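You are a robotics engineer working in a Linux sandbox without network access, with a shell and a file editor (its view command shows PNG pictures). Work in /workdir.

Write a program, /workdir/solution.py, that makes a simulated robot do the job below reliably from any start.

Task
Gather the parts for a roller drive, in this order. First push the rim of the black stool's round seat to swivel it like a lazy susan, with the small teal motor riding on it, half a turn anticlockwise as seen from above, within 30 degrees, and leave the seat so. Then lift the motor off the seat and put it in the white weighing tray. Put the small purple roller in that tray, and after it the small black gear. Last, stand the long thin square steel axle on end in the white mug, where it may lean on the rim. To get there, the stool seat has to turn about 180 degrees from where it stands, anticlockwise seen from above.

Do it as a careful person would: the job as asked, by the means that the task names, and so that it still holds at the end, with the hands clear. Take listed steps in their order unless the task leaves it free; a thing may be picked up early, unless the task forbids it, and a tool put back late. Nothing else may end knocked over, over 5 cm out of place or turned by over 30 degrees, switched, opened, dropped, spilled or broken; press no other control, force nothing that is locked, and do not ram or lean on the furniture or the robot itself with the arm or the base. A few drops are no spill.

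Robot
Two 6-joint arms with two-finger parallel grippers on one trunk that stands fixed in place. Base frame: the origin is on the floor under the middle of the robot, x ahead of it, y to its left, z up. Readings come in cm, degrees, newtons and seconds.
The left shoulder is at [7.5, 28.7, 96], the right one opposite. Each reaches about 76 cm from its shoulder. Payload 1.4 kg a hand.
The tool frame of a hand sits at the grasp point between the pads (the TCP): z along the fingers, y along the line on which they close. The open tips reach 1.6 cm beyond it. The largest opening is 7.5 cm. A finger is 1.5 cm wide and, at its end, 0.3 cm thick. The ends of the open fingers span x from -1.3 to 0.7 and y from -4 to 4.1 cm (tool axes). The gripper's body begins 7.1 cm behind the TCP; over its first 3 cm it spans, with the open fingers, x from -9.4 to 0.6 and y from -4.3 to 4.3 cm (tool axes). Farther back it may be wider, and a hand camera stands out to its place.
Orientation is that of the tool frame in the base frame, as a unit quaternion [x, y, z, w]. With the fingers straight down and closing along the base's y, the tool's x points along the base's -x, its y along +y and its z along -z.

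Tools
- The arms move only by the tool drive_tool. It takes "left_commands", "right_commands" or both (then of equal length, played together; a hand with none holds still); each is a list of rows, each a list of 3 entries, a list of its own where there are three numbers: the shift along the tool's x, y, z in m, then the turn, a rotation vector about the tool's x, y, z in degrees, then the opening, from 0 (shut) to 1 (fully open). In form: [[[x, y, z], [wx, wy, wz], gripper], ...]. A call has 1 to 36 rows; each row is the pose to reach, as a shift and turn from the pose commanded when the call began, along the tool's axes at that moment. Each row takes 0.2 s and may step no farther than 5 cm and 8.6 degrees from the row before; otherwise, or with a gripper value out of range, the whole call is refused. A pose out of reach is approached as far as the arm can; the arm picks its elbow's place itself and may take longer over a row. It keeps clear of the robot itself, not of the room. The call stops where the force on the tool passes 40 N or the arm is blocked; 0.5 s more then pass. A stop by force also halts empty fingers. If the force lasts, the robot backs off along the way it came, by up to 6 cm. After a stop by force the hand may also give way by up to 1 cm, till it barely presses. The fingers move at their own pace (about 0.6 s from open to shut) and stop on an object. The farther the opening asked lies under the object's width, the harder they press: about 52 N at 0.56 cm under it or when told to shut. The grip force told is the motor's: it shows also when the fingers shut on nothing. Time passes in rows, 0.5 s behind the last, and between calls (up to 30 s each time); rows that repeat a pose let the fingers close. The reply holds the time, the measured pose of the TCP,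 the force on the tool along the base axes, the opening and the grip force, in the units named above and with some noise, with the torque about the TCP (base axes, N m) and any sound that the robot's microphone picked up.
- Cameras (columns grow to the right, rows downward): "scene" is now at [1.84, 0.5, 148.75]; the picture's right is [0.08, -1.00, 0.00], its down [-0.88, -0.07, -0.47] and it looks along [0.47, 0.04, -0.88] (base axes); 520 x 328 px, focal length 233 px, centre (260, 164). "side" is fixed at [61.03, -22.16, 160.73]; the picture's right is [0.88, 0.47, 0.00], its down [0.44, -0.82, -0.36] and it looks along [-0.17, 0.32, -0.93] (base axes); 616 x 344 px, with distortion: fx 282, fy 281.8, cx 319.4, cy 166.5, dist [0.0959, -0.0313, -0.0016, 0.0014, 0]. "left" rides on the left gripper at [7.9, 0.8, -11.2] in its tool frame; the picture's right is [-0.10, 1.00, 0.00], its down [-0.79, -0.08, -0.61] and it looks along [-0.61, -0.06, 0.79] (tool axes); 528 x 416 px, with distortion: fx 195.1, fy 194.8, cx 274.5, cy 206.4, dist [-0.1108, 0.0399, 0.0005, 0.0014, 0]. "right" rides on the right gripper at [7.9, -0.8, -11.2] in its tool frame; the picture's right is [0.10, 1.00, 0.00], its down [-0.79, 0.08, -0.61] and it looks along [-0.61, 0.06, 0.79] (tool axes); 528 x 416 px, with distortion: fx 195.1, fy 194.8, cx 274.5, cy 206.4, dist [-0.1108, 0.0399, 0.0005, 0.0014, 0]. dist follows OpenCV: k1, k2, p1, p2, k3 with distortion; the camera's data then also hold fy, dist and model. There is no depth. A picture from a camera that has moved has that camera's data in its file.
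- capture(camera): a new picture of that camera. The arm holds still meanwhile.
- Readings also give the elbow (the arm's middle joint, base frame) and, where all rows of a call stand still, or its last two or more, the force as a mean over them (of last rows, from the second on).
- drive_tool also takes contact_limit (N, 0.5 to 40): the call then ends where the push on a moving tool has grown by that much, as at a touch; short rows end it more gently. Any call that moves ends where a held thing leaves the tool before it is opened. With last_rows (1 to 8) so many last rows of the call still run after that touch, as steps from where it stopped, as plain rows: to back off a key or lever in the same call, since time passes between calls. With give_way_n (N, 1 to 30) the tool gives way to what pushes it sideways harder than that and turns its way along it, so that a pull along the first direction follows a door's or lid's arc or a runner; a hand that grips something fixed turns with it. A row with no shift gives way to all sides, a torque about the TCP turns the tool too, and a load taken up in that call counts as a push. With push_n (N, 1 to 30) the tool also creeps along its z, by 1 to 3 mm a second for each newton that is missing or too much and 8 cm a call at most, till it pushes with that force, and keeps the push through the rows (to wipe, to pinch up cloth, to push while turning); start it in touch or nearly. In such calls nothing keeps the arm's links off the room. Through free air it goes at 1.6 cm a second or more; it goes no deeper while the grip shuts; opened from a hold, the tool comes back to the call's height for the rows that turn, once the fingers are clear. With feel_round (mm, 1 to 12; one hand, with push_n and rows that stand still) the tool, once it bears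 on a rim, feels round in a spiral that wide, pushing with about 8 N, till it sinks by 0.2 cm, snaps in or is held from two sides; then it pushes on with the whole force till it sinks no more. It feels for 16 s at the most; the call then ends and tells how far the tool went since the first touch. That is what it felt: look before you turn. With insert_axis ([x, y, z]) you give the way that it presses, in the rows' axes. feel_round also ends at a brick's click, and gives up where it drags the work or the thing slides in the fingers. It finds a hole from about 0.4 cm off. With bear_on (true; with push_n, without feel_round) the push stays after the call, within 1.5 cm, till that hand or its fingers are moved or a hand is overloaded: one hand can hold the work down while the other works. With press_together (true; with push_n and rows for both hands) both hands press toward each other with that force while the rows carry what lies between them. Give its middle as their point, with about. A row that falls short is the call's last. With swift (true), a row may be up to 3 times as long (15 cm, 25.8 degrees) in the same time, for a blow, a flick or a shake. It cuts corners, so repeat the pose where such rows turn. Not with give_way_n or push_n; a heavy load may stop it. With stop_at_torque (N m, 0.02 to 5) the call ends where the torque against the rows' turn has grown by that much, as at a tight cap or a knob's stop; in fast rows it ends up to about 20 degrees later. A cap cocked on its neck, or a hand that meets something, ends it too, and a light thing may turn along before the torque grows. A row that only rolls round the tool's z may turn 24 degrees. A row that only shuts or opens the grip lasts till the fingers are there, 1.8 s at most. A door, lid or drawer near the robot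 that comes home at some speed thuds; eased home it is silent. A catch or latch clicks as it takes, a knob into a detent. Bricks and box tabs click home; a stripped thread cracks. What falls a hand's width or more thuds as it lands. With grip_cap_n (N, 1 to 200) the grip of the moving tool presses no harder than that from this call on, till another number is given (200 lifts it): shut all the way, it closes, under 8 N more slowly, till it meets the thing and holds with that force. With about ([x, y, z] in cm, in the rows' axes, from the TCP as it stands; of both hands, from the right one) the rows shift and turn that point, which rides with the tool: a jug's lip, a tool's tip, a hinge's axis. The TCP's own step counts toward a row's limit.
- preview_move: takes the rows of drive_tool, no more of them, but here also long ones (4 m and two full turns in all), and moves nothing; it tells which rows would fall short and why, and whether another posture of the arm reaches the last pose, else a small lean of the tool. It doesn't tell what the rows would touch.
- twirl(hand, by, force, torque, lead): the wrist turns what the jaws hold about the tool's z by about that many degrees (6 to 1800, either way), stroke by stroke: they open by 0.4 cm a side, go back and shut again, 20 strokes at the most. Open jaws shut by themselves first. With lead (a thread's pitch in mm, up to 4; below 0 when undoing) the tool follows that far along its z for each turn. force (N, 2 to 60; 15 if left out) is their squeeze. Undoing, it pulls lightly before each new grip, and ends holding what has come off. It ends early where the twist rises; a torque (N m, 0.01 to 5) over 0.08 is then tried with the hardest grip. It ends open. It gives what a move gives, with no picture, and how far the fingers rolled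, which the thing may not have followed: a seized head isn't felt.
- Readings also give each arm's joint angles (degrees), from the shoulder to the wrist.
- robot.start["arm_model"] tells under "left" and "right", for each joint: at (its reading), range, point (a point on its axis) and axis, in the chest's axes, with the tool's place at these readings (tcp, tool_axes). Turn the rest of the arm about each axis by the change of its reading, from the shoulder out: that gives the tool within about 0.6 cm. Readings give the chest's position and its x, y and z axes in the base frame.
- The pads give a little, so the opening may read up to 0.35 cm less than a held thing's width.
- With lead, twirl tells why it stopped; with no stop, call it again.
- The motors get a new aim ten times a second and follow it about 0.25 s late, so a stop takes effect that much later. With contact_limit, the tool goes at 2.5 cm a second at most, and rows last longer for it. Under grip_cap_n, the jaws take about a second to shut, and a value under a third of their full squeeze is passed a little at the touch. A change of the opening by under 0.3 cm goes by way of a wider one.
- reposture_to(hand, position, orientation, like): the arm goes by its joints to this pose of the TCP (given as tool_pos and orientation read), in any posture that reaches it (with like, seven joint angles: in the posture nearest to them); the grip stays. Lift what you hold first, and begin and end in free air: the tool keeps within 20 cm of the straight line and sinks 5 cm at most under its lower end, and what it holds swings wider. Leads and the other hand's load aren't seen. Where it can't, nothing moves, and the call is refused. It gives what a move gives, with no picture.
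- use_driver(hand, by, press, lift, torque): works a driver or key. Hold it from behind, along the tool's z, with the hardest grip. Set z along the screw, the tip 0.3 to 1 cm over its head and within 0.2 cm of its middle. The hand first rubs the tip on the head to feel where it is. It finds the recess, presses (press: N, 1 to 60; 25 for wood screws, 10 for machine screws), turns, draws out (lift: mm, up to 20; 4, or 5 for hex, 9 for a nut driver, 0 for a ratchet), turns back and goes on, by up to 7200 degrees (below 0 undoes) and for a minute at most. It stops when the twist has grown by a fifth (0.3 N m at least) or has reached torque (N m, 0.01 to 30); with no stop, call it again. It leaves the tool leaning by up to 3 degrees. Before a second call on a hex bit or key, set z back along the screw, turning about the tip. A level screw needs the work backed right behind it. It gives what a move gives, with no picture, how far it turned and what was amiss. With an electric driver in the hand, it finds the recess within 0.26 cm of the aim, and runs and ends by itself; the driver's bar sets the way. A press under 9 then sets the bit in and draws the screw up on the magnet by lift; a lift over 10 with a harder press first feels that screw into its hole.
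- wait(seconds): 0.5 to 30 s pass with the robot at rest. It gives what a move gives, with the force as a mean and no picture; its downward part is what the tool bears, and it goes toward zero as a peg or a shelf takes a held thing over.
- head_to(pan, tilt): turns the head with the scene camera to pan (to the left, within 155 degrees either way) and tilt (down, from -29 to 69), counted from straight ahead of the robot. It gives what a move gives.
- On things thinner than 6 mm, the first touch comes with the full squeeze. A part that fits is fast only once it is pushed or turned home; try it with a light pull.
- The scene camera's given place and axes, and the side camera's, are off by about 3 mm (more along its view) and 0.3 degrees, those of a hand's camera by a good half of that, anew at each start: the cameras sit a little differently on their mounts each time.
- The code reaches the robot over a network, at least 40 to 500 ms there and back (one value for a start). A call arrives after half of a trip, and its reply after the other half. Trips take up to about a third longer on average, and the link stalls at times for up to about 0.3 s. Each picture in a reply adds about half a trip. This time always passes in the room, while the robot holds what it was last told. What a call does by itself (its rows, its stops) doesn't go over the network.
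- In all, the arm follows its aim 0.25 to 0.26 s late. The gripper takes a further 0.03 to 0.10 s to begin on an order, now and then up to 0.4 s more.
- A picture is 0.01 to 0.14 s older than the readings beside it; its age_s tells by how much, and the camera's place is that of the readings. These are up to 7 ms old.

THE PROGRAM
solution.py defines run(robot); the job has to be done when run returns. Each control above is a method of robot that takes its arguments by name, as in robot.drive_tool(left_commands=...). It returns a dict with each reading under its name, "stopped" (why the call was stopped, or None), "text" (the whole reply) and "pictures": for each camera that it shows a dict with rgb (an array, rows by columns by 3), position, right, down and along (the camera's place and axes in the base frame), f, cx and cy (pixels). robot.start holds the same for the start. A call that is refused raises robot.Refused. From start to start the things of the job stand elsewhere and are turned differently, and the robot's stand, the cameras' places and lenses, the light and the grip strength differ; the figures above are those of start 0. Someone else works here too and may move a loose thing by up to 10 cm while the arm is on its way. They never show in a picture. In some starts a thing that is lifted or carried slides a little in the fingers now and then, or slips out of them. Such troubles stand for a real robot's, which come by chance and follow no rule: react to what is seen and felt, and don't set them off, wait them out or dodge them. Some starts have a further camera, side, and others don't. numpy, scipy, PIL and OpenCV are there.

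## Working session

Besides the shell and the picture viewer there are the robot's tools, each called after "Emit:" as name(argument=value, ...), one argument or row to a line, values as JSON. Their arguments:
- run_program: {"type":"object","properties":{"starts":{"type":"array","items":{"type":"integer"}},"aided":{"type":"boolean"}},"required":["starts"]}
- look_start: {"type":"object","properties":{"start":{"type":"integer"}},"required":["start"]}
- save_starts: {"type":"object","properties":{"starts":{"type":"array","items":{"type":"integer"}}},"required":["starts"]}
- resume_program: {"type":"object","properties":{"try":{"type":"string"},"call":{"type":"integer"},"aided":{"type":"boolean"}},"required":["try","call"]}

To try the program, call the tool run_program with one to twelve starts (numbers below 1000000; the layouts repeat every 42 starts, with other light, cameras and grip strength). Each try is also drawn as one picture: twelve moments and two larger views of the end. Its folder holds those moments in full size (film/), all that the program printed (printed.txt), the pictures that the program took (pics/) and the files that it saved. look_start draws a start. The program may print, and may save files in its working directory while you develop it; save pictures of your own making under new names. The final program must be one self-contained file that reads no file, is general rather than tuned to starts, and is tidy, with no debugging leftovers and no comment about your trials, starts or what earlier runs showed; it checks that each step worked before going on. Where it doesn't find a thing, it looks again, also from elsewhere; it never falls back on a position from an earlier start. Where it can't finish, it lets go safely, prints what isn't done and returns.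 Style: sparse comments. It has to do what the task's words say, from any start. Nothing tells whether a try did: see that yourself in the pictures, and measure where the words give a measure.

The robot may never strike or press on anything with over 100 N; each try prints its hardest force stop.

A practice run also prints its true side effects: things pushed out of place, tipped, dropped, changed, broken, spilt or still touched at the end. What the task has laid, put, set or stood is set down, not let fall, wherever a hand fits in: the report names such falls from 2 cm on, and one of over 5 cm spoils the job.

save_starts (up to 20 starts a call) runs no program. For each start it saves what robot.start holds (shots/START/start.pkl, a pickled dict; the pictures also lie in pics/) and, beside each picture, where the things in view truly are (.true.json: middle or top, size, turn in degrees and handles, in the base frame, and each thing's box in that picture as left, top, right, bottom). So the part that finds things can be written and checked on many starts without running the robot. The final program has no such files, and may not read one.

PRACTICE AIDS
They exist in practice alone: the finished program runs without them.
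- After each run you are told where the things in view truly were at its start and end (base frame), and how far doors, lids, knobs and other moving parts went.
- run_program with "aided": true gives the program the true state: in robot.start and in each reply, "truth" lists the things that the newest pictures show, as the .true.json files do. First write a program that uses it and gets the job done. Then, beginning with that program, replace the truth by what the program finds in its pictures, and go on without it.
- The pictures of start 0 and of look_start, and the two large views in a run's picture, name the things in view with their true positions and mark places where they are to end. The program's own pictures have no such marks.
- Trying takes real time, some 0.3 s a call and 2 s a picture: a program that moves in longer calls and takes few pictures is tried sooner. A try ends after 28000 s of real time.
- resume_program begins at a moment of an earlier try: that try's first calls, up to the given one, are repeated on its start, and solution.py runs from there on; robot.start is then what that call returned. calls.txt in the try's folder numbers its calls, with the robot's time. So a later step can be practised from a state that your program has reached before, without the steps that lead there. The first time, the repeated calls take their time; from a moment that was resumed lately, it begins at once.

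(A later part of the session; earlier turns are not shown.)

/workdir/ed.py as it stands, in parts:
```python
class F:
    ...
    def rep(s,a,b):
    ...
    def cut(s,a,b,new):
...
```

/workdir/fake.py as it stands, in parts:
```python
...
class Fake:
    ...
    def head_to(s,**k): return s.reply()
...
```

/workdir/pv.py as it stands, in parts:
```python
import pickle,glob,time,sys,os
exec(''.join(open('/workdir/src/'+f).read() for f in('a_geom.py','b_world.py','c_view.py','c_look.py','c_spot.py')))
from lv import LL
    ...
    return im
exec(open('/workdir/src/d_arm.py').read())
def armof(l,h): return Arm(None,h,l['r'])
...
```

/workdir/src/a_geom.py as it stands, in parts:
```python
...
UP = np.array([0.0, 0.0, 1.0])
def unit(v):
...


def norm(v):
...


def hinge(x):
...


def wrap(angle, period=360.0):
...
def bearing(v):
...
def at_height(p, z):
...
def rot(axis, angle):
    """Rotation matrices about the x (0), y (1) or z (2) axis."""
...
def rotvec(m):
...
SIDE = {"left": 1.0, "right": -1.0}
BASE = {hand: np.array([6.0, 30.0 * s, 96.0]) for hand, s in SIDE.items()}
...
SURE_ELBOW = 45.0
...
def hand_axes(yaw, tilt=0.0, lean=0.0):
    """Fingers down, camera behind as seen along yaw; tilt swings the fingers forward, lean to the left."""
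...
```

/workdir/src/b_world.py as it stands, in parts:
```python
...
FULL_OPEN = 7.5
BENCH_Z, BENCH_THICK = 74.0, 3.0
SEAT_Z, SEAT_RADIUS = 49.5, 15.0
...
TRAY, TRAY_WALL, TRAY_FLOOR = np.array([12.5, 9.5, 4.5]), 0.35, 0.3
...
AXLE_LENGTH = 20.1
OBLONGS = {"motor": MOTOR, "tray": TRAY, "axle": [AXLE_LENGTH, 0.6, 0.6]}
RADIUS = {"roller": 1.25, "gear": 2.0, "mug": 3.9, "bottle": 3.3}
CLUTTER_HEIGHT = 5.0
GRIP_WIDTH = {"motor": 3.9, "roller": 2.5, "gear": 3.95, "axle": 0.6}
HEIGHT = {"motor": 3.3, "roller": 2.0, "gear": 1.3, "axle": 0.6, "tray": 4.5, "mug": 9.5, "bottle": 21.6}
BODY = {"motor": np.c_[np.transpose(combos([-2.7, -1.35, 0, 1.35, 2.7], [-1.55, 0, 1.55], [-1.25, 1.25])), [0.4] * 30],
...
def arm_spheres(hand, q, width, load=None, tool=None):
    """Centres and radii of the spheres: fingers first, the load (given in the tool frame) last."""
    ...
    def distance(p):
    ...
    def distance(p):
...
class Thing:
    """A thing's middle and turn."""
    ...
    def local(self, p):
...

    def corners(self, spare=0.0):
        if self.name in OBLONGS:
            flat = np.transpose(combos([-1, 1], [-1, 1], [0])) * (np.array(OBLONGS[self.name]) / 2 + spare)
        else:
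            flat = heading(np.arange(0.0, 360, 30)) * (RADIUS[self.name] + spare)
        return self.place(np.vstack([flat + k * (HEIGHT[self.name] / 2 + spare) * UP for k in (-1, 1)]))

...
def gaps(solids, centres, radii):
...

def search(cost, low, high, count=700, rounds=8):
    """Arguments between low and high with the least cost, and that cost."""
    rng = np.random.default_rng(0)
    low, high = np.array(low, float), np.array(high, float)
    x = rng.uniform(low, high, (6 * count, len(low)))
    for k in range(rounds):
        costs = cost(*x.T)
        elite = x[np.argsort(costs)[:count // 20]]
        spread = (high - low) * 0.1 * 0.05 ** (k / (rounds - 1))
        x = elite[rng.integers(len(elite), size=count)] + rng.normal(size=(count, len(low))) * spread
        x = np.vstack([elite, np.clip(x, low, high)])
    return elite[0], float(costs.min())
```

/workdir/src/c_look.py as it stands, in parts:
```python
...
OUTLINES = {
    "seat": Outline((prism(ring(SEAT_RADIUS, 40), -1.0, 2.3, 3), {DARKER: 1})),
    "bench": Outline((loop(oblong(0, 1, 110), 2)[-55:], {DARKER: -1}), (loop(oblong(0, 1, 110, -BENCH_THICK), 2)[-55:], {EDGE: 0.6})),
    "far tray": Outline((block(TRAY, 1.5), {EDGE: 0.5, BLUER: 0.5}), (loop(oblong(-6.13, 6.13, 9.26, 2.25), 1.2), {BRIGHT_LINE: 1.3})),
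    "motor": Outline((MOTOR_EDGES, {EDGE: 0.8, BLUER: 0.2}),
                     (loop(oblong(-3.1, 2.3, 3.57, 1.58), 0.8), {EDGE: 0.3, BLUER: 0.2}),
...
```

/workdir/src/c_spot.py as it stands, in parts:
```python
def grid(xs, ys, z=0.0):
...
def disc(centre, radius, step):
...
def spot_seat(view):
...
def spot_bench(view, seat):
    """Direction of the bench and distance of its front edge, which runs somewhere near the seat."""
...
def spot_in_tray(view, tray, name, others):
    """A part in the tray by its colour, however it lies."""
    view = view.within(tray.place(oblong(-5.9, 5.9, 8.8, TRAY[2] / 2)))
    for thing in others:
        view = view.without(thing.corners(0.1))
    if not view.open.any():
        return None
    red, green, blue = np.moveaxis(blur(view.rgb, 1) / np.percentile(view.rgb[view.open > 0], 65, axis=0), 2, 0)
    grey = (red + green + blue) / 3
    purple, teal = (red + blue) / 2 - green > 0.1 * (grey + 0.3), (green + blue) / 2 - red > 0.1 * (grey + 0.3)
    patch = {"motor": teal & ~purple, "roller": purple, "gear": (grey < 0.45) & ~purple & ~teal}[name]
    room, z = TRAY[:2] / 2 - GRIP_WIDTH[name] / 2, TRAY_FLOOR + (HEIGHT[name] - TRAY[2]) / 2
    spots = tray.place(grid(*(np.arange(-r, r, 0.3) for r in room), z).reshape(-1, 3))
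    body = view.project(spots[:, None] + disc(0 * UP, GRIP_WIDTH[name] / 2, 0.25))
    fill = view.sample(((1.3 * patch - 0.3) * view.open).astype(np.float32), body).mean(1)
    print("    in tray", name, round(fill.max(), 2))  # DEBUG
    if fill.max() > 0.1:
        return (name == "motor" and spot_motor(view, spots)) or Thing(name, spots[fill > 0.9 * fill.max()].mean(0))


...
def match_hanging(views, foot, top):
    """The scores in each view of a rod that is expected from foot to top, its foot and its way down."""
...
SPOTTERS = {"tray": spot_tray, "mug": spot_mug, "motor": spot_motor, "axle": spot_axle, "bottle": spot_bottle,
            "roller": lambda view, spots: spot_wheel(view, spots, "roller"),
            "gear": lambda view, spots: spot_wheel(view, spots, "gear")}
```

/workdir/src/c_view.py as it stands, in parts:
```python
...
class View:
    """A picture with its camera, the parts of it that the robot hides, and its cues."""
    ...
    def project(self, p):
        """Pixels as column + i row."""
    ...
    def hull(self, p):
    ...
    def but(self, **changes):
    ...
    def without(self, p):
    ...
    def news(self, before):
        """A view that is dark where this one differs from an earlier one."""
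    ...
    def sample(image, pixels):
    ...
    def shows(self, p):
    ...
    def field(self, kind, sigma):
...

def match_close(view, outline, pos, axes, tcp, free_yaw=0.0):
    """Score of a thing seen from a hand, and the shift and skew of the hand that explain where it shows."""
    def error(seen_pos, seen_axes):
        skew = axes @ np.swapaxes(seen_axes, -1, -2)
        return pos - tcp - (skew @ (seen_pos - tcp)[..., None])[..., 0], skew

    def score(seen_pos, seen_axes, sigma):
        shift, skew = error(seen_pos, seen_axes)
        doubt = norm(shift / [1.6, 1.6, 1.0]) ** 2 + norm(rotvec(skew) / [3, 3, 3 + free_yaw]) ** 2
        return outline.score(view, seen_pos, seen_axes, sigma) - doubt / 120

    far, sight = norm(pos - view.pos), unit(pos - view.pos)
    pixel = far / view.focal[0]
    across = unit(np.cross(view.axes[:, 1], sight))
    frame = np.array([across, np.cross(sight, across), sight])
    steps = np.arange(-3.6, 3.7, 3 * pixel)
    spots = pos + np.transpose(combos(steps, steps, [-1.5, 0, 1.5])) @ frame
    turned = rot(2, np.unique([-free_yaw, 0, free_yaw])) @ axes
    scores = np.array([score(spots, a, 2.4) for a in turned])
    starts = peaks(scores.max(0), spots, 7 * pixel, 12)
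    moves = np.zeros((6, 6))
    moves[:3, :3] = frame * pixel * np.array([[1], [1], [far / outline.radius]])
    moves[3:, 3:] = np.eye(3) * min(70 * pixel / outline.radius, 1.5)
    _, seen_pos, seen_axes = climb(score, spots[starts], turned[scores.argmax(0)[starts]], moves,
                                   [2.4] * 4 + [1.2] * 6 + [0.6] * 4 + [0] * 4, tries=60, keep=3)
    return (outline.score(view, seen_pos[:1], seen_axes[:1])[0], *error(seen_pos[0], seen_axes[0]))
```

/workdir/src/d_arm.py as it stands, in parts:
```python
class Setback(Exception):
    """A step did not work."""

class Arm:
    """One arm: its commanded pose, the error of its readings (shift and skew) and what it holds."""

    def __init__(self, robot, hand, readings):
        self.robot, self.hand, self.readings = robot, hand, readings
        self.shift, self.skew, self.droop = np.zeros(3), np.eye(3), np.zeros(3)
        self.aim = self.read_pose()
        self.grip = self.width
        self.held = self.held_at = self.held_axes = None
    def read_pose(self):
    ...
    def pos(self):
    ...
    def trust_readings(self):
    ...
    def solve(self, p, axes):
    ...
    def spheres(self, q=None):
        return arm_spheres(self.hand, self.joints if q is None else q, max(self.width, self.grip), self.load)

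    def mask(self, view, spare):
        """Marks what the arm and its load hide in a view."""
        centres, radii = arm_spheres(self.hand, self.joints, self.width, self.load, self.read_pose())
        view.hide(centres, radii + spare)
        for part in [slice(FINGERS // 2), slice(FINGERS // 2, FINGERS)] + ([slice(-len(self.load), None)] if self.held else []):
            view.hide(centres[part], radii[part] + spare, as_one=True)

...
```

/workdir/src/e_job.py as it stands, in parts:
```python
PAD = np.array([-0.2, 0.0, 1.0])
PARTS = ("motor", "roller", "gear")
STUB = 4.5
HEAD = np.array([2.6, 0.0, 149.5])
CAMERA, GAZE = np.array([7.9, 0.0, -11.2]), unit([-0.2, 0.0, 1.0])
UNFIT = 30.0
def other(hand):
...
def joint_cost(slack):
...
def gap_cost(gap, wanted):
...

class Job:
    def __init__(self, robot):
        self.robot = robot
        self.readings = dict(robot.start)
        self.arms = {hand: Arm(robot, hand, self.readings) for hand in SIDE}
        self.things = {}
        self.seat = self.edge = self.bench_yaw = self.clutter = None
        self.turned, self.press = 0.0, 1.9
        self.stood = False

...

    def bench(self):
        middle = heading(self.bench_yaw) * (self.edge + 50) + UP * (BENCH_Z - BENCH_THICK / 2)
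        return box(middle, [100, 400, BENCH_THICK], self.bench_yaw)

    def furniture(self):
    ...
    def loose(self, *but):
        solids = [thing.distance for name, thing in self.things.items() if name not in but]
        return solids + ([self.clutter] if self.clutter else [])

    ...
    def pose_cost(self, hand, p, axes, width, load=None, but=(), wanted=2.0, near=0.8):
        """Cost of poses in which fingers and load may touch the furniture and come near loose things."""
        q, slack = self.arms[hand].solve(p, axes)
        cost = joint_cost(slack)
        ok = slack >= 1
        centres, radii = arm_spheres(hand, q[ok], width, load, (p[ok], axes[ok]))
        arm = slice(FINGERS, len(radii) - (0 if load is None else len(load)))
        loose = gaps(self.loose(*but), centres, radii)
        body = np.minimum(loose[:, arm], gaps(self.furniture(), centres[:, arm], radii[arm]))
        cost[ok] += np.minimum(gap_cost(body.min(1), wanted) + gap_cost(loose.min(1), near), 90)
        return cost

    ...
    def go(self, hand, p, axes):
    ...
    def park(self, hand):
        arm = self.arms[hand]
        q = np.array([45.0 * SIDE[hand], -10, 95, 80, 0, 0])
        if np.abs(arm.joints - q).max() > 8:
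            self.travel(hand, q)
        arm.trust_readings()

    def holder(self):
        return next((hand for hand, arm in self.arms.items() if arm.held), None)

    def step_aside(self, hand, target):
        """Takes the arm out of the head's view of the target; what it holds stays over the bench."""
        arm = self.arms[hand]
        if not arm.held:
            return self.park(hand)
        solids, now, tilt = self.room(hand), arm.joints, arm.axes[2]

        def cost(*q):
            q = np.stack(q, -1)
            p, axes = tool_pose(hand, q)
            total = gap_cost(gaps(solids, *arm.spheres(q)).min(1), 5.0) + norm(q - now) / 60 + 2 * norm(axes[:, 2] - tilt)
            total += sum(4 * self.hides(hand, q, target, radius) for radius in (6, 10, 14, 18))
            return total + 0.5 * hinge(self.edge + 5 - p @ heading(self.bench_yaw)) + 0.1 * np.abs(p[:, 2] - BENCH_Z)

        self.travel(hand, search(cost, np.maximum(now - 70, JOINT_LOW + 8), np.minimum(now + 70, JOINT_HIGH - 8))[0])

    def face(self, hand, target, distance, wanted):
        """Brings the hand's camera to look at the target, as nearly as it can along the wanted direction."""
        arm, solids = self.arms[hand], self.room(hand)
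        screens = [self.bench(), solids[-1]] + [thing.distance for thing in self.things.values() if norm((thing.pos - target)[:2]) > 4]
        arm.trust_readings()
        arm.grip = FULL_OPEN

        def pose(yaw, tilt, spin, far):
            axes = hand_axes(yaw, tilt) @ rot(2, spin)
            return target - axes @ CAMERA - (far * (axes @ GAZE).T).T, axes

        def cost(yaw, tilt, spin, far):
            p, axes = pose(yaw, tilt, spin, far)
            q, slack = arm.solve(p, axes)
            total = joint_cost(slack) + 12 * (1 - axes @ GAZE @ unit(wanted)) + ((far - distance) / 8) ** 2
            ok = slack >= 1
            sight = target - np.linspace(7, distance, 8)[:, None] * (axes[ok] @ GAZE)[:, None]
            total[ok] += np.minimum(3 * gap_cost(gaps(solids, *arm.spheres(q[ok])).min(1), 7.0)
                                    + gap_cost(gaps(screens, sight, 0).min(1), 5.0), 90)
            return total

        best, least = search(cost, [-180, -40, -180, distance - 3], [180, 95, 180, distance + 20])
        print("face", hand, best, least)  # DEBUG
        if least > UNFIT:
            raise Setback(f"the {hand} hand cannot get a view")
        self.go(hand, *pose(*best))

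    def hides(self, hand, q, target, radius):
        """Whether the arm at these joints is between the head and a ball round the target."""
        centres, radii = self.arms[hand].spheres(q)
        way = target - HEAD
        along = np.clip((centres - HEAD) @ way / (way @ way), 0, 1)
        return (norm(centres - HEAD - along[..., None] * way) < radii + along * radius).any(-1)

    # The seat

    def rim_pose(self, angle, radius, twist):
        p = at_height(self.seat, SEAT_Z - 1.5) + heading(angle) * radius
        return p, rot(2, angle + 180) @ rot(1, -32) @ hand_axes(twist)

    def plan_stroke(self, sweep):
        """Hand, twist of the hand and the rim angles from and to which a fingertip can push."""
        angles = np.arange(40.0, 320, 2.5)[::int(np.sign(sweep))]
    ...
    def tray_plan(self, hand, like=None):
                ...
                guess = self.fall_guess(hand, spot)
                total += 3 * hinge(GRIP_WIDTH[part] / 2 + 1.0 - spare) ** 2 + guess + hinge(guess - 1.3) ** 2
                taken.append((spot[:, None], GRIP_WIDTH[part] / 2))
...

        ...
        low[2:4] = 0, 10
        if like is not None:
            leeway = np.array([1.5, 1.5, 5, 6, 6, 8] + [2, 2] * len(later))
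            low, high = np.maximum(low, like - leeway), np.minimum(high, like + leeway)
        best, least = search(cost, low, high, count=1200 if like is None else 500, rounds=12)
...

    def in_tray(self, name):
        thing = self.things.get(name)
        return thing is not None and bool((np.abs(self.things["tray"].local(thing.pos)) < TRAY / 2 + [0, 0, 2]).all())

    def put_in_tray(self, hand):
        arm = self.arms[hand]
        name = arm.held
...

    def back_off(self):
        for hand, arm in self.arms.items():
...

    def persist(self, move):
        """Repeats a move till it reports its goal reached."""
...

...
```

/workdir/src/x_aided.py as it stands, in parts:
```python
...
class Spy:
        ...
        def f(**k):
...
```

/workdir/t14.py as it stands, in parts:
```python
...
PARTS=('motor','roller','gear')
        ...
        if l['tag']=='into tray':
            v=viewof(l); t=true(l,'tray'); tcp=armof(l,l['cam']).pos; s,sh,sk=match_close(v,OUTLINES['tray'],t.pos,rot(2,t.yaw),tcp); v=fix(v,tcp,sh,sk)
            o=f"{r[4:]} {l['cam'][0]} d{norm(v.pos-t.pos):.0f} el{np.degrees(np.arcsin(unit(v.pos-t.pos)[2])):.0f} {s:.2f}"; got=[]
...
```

```bash
cd /workdir && cp -r src src_bak1 && python3 - <<'E'
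from ed import F
with F('c_spot.py') as f:
    f.rep('green > 0.1 * (grey + 0.3), (green','green > 0.065 * (grey + 0.3), (green'); f.rep('(grey < 0.45) & ~purple','(grey < 0.52) & ~purple')
    f.s+='''class Clutter:
    """What else is on the bench, as a solid: taken to be low beside the job's things and tall farther off."""

    def __init__(self, view, corner, yaw):
        self.corner, self.axes = corner, rot(2, yaw)
        self.spots = corner + grid(np.arange(56.0), np.arange(180.0)) @ self.axes.T
        colours, shown = view.colours(self.spots), view.shows(self.spots)
        colours = colours / np.median(colours[shown], 0)
        odd = shown & ((colours.mean(-1) < 0.55) | (np.ptp(colours, axis=-1) > 0.2))
        self.heights, self.field = 30.0 * ndimage.binary_opening(odd, np.ones((2, 2))), None

    def leave_out(self, view, thing):
        itself = view.sample(view.hull(thing.corners(0.7)), view.project(self.spots))
        away = thing.distance(at_height(self.spots, thing.pos[2])) if thing.name != "bottle" else np.inf
        self.heights, self.field = np.minimum(self.heights * (1 - itself), CLUTTER_HEIGHT + hinge(away - 16)), None

    def __call__(self, p):
        if self.field is None:
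            self.field = ndimage.distance_transform_edt(np.arange(40) >= self.heights[..., None]) - 0.7
        cells = (p - self.corner) @ self.axes
        within = np.clip(cells, 0, np.array(self.field.shape) - 1)
        return ndimage.map_coordinates(self.field, np.moveaxis(within, -1, 0), order=1) + norm(cells - within)


'''
with F('c_view.py') as f:
    f.rep('tcp, free_yaw=0.0):','tcp, leeway, free_yaw):')
    f.rep('''        return outline.score(view, seen_pos, seen_axes, sigma) - doubt / 120''','''        return outline.score(view, seen_pos, seen_axes, sigma) - doubt / 120''')
    f.rep('norm(shift / [1.6, 1.6, 1.0]) ** 2 + norm(rotvec(skew) / [3, 3, 3 + free_yaw])','norm(shift / leeway) ** 2 + norm(rotvec(skew) / [3 * leeway[2], 3 * leeway[2], 3 + free_yaw])')
with F('b_world.py') as f:
    f.rep('''def search(cost, low, high, count=700, rounds=8):
    """Arguments between low and high with the least cost, and that cost."""''','''def search(cost, low, high, count=700, rounds=8, like=None, leeway=0):
    """Arguments between low and high, and within the leeway of earlier ones, with the least cost; and that cost."""''')
    f.rep('''    x = rng.uniform(low''','''    if like is not None:
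        low, high, count = np.maximum(low, like - leeway), np.minimum(high, like + leeway), count // 2
    x = rng.uniform(low''')
with F('d_arm.py') as f:
    f.rep('''        return arm_spheres(self.hand, self.joints if q is None else q, max(self.width, self.grip), self.load)
''','''        centres, radii = arm_spheres(self.hand, self.joints if q is None else q, max(self.width, self.grip), self.load)
        return centres + self.shift, radii
''')
    f.rep('''    def mask(self, view, spare):
        """Marks what the arm and its load hide in a view."""
        centres, radii = arm_spheres(self.hand, self.joints, self.width, self.load, self.read_pose())''','''    def mask(self, view, spare):
        """Marks what the arm and a part in its hand hide in a view."""
        load = self.load if self.held in PARTS else None
        centres, radii = arm_spheres(self.hand, self.joints, self.width, load, (self.pos, self.axes))''')
    f.rep('([slice(-len(self.load), None)] if self.held else [])','([] if load is None else [slice(-len(load), None)])')
s=open('src/e_job.py').read()
i=s.index('    # The seat')
room,job=s[:i],s[i:]
room=room.replace('PARTS = ("motor", "roller", "gear")\n','')
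open('src/e_room.py','w').write(room.rstrip()+'\n\n\n')
open('src/g_job.py','w').write('''class Job(Eyes):
    def __init__(self, robot):
        super().__init__(robot)
        self.turned, self.press = 0.0, 1.9

'''+job)
import os; os.remove('src/e_job.py')
with F('b_world.py') as f: f.rep('CLUTTER_HEIGHT = 5.0\n','CLUTTER_HEIGHT = 5.0\nPARTS, TALL = ("motor", "roller", "gear"), ("mug", "bottle")\n')
with F('b_world.py') as f:
    f.rep('''    def corners(''','''    def swung(self, pivot, angle, shift=0.0):
        return Thing(self.name, pivot + rot(2, angle) @ (self.pos - pivot) + shift, self.yaw + angle)

    def corners(''')
with F('e_room.py') as f:
    f.rep('class Job:\n','class Room:\n    """What is known of the room, and the arms\' ways through it."""\n\n')
    f.cut('        self.seat = self.edge','    def bench(','''        self.seat = self.edge = self.bench_yaw = self.clutter = self.standing_axle = None

''')
    f.rep('([self.clutter] if self.clutter else [])','[solid for solid in (self.clutter, self.standing_axle) if solid]')
    f.cut('        loose = gaps(self.loose(*but)','        return cost','''        tall = gaps([self.things[name].distance for name in TALL if name in self.things], centres, radii).min(1)
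        low = gaps(self.loose(*but, *TALL), centres, radii)
        body = np.minimum(low[:, arm], gaps(self.furniture(), centres[:, arm], radii[arm]))
        cost[ok] += np.minimum(gap_cost(body.min(1), wanted) + gap_cost(low.min(1), near) + 2 * gap_cost(tall, 3.0), 90)
''')
    f.rep('''    def step_aside''','''    def in_tray(self, name):
        if name not in self.things or "tray" not in self.things:
            return False
        return bool((np.abs(self.things["tray"].local(self.things[name].pos)) < TRAY / 2 + [0, 0, 4]).all())

    def step_aside''')
    f.cut('    def face(','    def hides','''    def face(self, hand, target, distance, wanted, like=None, keep_off=()):
        """Brings the hand's camera to look at the target, as nearly as it can along the wanted direction and in a posture like a given one."""
        arm, solids = self.arms[hand], [*keep_off, *self.room(hand)]
        screens = [self.bench(), solids[-1]] + [thing.distance for thing in self.things.values() if norm((thing.pos - target)[:2]) > 6]
        arm.trust_readings()
        if not arm.held:
            arm.grip = FULL_OPEN

        def pose(yaw, tilt, spin, far):
            axes = hand_axes(yaw, tilt) @ rot(2, spin)
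            return target - axes @ CAMERA - (far * (axes @ GAZE).T).T, axes

        def cost(yaw, tilt, spin, far):
            p, axes = pose(yaw, tilt, spin, far)
            q, slack = arm.solve(p, axes)
            total = joint_cost(slack) + 12 * (1 - axes @ GAZE @ unit(wanted)) + ((far - distance) / 8) ** 2
            total += (hinge(SURE_ELBOW - q[:, 2]) / 8) ** 2 + (0 if like is None else norm(q - like) / 25)
            ok = slack >= 1
            sight = target - np.linspace(7, distance, 8)[:, None] * (axes[ok] @ GAZE)[:, None]
            total[ok] += np.minimum(3 * gap_cost(gaps(solids, *arm.spheres(q[ok])).min(1), 7.0)
                                    + gap_cost(gaps(screens, sight, 0).min(1), 5.0), 90)
            return total

        best, least = search(cost, [-180, -40, -180, distance - 3], [180, 95, 180, distance + 20])
        print("  face", hand, best, round(least, 1))  # DEBUG
        if least > UNFIT:
            raise Setback(f"the {hand} hand cannot get a view")
        self.go(hand, *pose(*best))

''')
    f.rep('''        arm.trust_readings()
        if not arm.held:
            arm.grip = FULL_OPEN
''','''        if not arm.held:
            arm.grip = max(arm.grip, 5.0)
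''')
    f.rep('''        self.go(hand, *pose(*best))
''','''        self.go(hand, *pose(*best))
        arm.trust_readings()
''')
open('src/f_eyes.py','w').write('''CLOSE_MATCH = {"motor": 0.5, "roller": 0.68, "gear": 0.7, "axle": 0.55, "tray": 0.38, "mug": 0.45}


class Eyes(Room):
    """Finds things from the head, and from close by measures how far a hand is off its readings."""

    def __init__(self, robot):
        super().__init__(robot)
        self.close_match = dict(CLOSE_MATCH)

    def snap(self, camera):
        view = View(self.robot.capture(camera=camera)["pictures"][camera])
        if camera in self.arms:
            arm = self.arms[camera]
            view = view.but(pos=arm.pos + arm.skew @ (view.pos - arm.read_pose()[0]), axes=arm.skew @ view.axes)
        else:
            view = view.without(grid([5, 16.2], np.linspace(-41.5, 41.5, 9), 89.3).reshape(-1, 3))
        for hand, arm in self.arms.items():
            arm.mask(view, 0.2 if hand == camera else 1.0)
        return view

    def turn_head(self, pan):
        self.readings.update(self.robot.head_to(pan=float(pan), tilt=52))

    def survey(self):
        for hand in SIDE:
            self.park(hand)
        for pan in (self.readings["head pan, tilt"][0], 0, -45, 45):
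            self.turn_head(pan)
            seat = spot_seat(self.snap("scene"))
            if seat is not None:
                self.turn_head(bearing(seat))
                view = self.snap("scene")
                seat = spot_seat(view)
            bench = seat is not None and spot_bench(view, seat)
            if bench:
                break
        else:
            raise Setback("the stool at the bench is not in sight")
        self.seat, (self.bench_yaw, self.edge) = seat, bench
        self.clutter = Clutter(view, self.on_bench(np.array([2, -90, 0])), self.bench_yaw)
        for name in SPOTTERS:
            self.spot(view, name)
        for name in ("tray", "mug", "motor"):
            if name not in self.things:
                self.find(name)
        return True

    def on_bench(self, local):
        """Points counted from the bench's edge before the seat."""
        axes = rot(2, self.bench_yaw)
        return (local + [self.edge, self.seat @ axes[:, 1], BENCH_Z]) @ axes.T

    def spot(self, view, name, everywhere=True):
        """Looks for a thing near its last place and then on the rest of bench and seat, and notes where it is."""
        last, z = self.things.get(name), HEIGHT[name] / 2
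        bench = self.on_bench(grid(np.arange(0.5, 44, 0.6), np.arange(-45, 45, 0.6), z).reshape(-1, 3))
        seat = disc(at_height(self.seat, SEAT_Z + z), SEAT_RADIUS - 0.5, 0.6)
        if name in PARTS and "tray" in self.things:
            bench = bench[(np.abs(self.things["tray"].local(bench)) > TRAY / 2 + 1).any(1)]
        regions = [seat, bench] if name == "motor" else [bench]
        nearby = [spots[norm(spots - last.pos) < (23 if name == "axle" else 12)] for spots in regions] if last else []
        for spots in nearby + regions * everywhere:
            spots = spots[view.shows(spots)] if len(spots) else spots
            thing = len(spots) and SPOTTERS[name](view, spots)
            if thing:
                break
        else:
            return False
        if last and name == "tray":
            thing.yaw = last.yaw + wrap(thing.yaw - last.yaw, 180)
            for part in filter(self.in_tray, PARTS):
                self.things[part] = self.things[part].swung(last.pos, thing.yaw - last.yaw, thing.pos - last.pos)
        self.things[name] = thing
        self.clutter.leave_out(view, thing)
        return True

    def outlooks(self, target):
        """Views of a place: from the head, from the head turned and with both arms away, and from the free hands."""
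        for hand, arm in self.arms.items():
            if self.hides(hand, arm.joints, target, 7 if target[2] < BENCH_Z else 20):
                self.step_aside(hand, target)
        view = self.snap("scene")
        for name, thing in list(self.things.items()):
            if name != "motor" and (name == "tray" or not self.in_tray(name)) and view.shows(thing.corners()).all():
                self.spot(view, name, everywhere=False)
        yield view
        for hand in SIDE:
            self.step_aside(hand, target)
        for aside in (12, 0):
            self.turn_head(bearing(self.seat) + aside)
            yield self.snap("scene")
        for hand in sorted(SIDE, key=lambda h: norm(target - BASE[h])):
            if not self.arms[hand].held:
                self.park(other(hand)) if not self.holder() else None
                self.face(hand, target, 35, -UP)
                yield self.snap(hand)

    def find(self, name):
        target = self.things[name].pos if name in self.things else self.on_bench(np.array([15, 0, 0]))
        if not any(self.spot(view, name) for view in self.outlooks(target)):
            raise Unseen(f"the {name} is not in sight")
        return self.things[name]

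    def register(self, hand, name, leeway=1.0):
        """Corrects the hand's readings by where its camera shows a thing. Gives the corrected view, if the thing is there."""
        arm, thing, view = self.arms[hand], self.things[name], self.snap(hand)
        score, shift, skew = match_close(view, OUTLINES[name], thing.pos, rot(2, thing.yaw), arm.pos,
                                         leeway * np.array([1.6, 1.6, 0.35 if name == "axle" else 1.0]), 4 * leeway * (name in OBLONGS))
        print(f"  close {name} {hand} {score:.2f} shift {shift} skew {rotvec(skew).round(1)}")  # DEBUG
        if score < self.close_match[name] or norm(shift) > 5 * leeway:
            return None
        view = view.but(pos=arm.pos + shift + skew @ (view.pos - arm.pos), axes=skew @ view.axes)
        arm.shift, arm.skew = arm.shift + shift, skew @ arm.skew
        return view

    def look_close(self, hand, name, leeway=1.0):
        view, expected = self.register(hand, name, leeway), self.things[name]
        if view is None:
            self.back_off()
            if norm(self.find(name).pos - expected.pos) < 1.5:
                self.close_match[name] *= 0.8
            raise Setback(f"the {name} did not show where it was expected")
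        return view

    def look_into_tray(self, name):
        """Whether a part lies in the tray; notes where it and the earlier ones lie."""
        tray = self.things["tray"]
        for hand in sorted(SIDE, key=lambda h: norm(tray.pos - BASE[h]) + 0.3 * norm(tray.pos - self.arms[h].pos)):
            self.park(other(hand))
            self.face(hand, tray.pos, 24, -UP)
            view, seen = self.look_close(hand, "tray"), {}
            for part in PARTS[:PARTS.index(name) + 1]:
                thing = spot_in_tray(view, tray, part, seen.values())
                if thing:
                    seen[part] = thing
            self.things.update(seen)
            if name in seen:
                return True
        return False

    def look_at_foot(self, hand, before):
        """The free end of the axle held over the mug and its way down, as the other hand and the head see them."""
        arm, mug = self.arms[hand], self.things["mug"]
        views = self.look_close(other(hand), "mug", 0.4), self.snap("scene")
        if self.spot(views[1], "mug", everywhere=False) and norm(self.things["mug"].pos - mug.pos) > 1.2:
            raise Setback("the mug has moved")
        self.things["mug"] = mug
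        middle, down = arm.pos + arm.axes @ arm.held_at, arm.axes @ arm.held_axes[:, 0]
        scores, foot, down = match_hanging([view.news(old) for view, old in zip(views, before)],
                                           middle + AXLE_LENGTH / 2 * down, middle - (AXLE_LENGTH / 2 - STUB) * down)
        print("  foot", np.array(scores), foot - mug.pos, down)  # DEBUG
        if scores[0] < 0.22:
            raise Setback("the axle does not show over the mug")
        return foot, down


''')
with F('f_eyes.py') as f: f.rep('''                self.park(other(hand)) if not self.holder() else None
''','''                self.step_aside(other(hand), target)
''')
with F('d_arm.py') as f: f.rep('''class Arm:''','''class Unseen(Setback):
    """A thing was looked for from everywhere in vain."""


class Arm:''')
with F('g_job.py') as f:
    s=f.s; bo=s[s.index('    def back_off'):s.index('    def persist')]; f.rep(bo,'')
with F('e_room.py') as f: f.rep('    def holder',bo+'    def holder')
E
sed -n '/def tray_plan/,/def in_tray/p' src/g_job.py | sed -n 15,22p; sed -i 's/t.pos,rot(2,t.yaw),tcp)/t.pos,rot(2,t.yaw),tcp,np.array([1.6,1.6,1]),4)/' t14.py; sed -i "s/^exec(open('\/workdir\/src\/d_arm.py').read())/exec(open('\/workdir\/src\/d_arm.py').read())/" pv.py; python3 t14.py | sed 's/\/0.00//g; s/| m[^|]*//' | paste - -
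```

```text
            p, axes = pose(u, v, fall, pitch, swing, roll)
            total = self.pose_cost(hand, p, axes, arm.width + 0.5, load, wanted=1.0, near=0.5)
            total += joint_cost(arm.solve(at_height(p, np.maximum(p[:, 2], tray.pos[2] + 5)), axes)[1]) / 20
            body = p[:, None] + load[:, :3] @ axes.transpose(0, 2, 1)
            spare = (TRAY[:2] / 2 - TRAY_WALL - np.abs(tray.local(body)[..., :2])).min(-1)
            for thing in inside:
                spare = np.minimum(spare, thing.distance(at_height(body, thing.pos[2])) + 0.2)
            total += gap_cost((spare - load[:, 3]).min(1), 0.6)
start1 l d31 el70 0.76 | r 0.59 e0.3 | g 0.82 e0.1	start1 r d27 el50 0.80 | r 0.61 e0.5 | g 0.45 e0.7
start2 l d24 el73 0.85 | r 0.66 e0.2 | g 0.86 e0.1	start2 r d27 el55 0.74 | r 0.66 e0.6 | g 0.9 e0.3
start5 l d31 el69 0.78 | r 0.37 e0.2 | g 0.92 e0.2	start5 r d32 el48 0.76 | r 0.18 e0.7 | g 0.77 e0.4
start10 l d24 el82 0.87 | r 0.56 e0.3 | g 0.7 e0.2	start10 r d26 el64 0.84 | r 0.64 e0.3 | g 0.93 e0.2
start20 l d26 el67 0.77 | r 0.64 e0.3 | g 0.94 e0.2	start20 r d25 el61 0.78 | r 0.56 e0.4 | g 0.96 e0.2
start23 l d24 el76 0.85 | r 0.65 e0.2 | g 0.6 e0.3	start23 r d25 el74 0.86 | r 0.56 e0.2 | g 0.51 e0.7
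start25 l d25 el77 0.82 | r 0.67 e0.3 | g 0.58 e0.2	start25 r d25 el73 0.83 | r 0.58 e0.3 | g 0.86 e0.2
start34 l d41 el35 0.54 | r 0.68 e1.0 | g 0.19 e1.0	start34 r d24 el73 0.81 | r 0.73 e0.2 | g 0.87 e0.2
start35 l d33 el62 0.77 | r 0.29 e0.3 | g 1.0 e0.0	start35 r d33 el43 0.61 | r - | g 0.79 e1.2
start37 l d31 el68 0.78 | r 0.63 e0.4 | g 0.89 e0.3	start37 r d29 el46 0.76 | r 0.68 e0.7 | g 0.79 e0.6
start39 l d43 el34 0.64 | r - | g 0.69 e1.1	start39 r d26 el65 0.82 | r 0.58 e0.1 | g 0.82 e0.0
```

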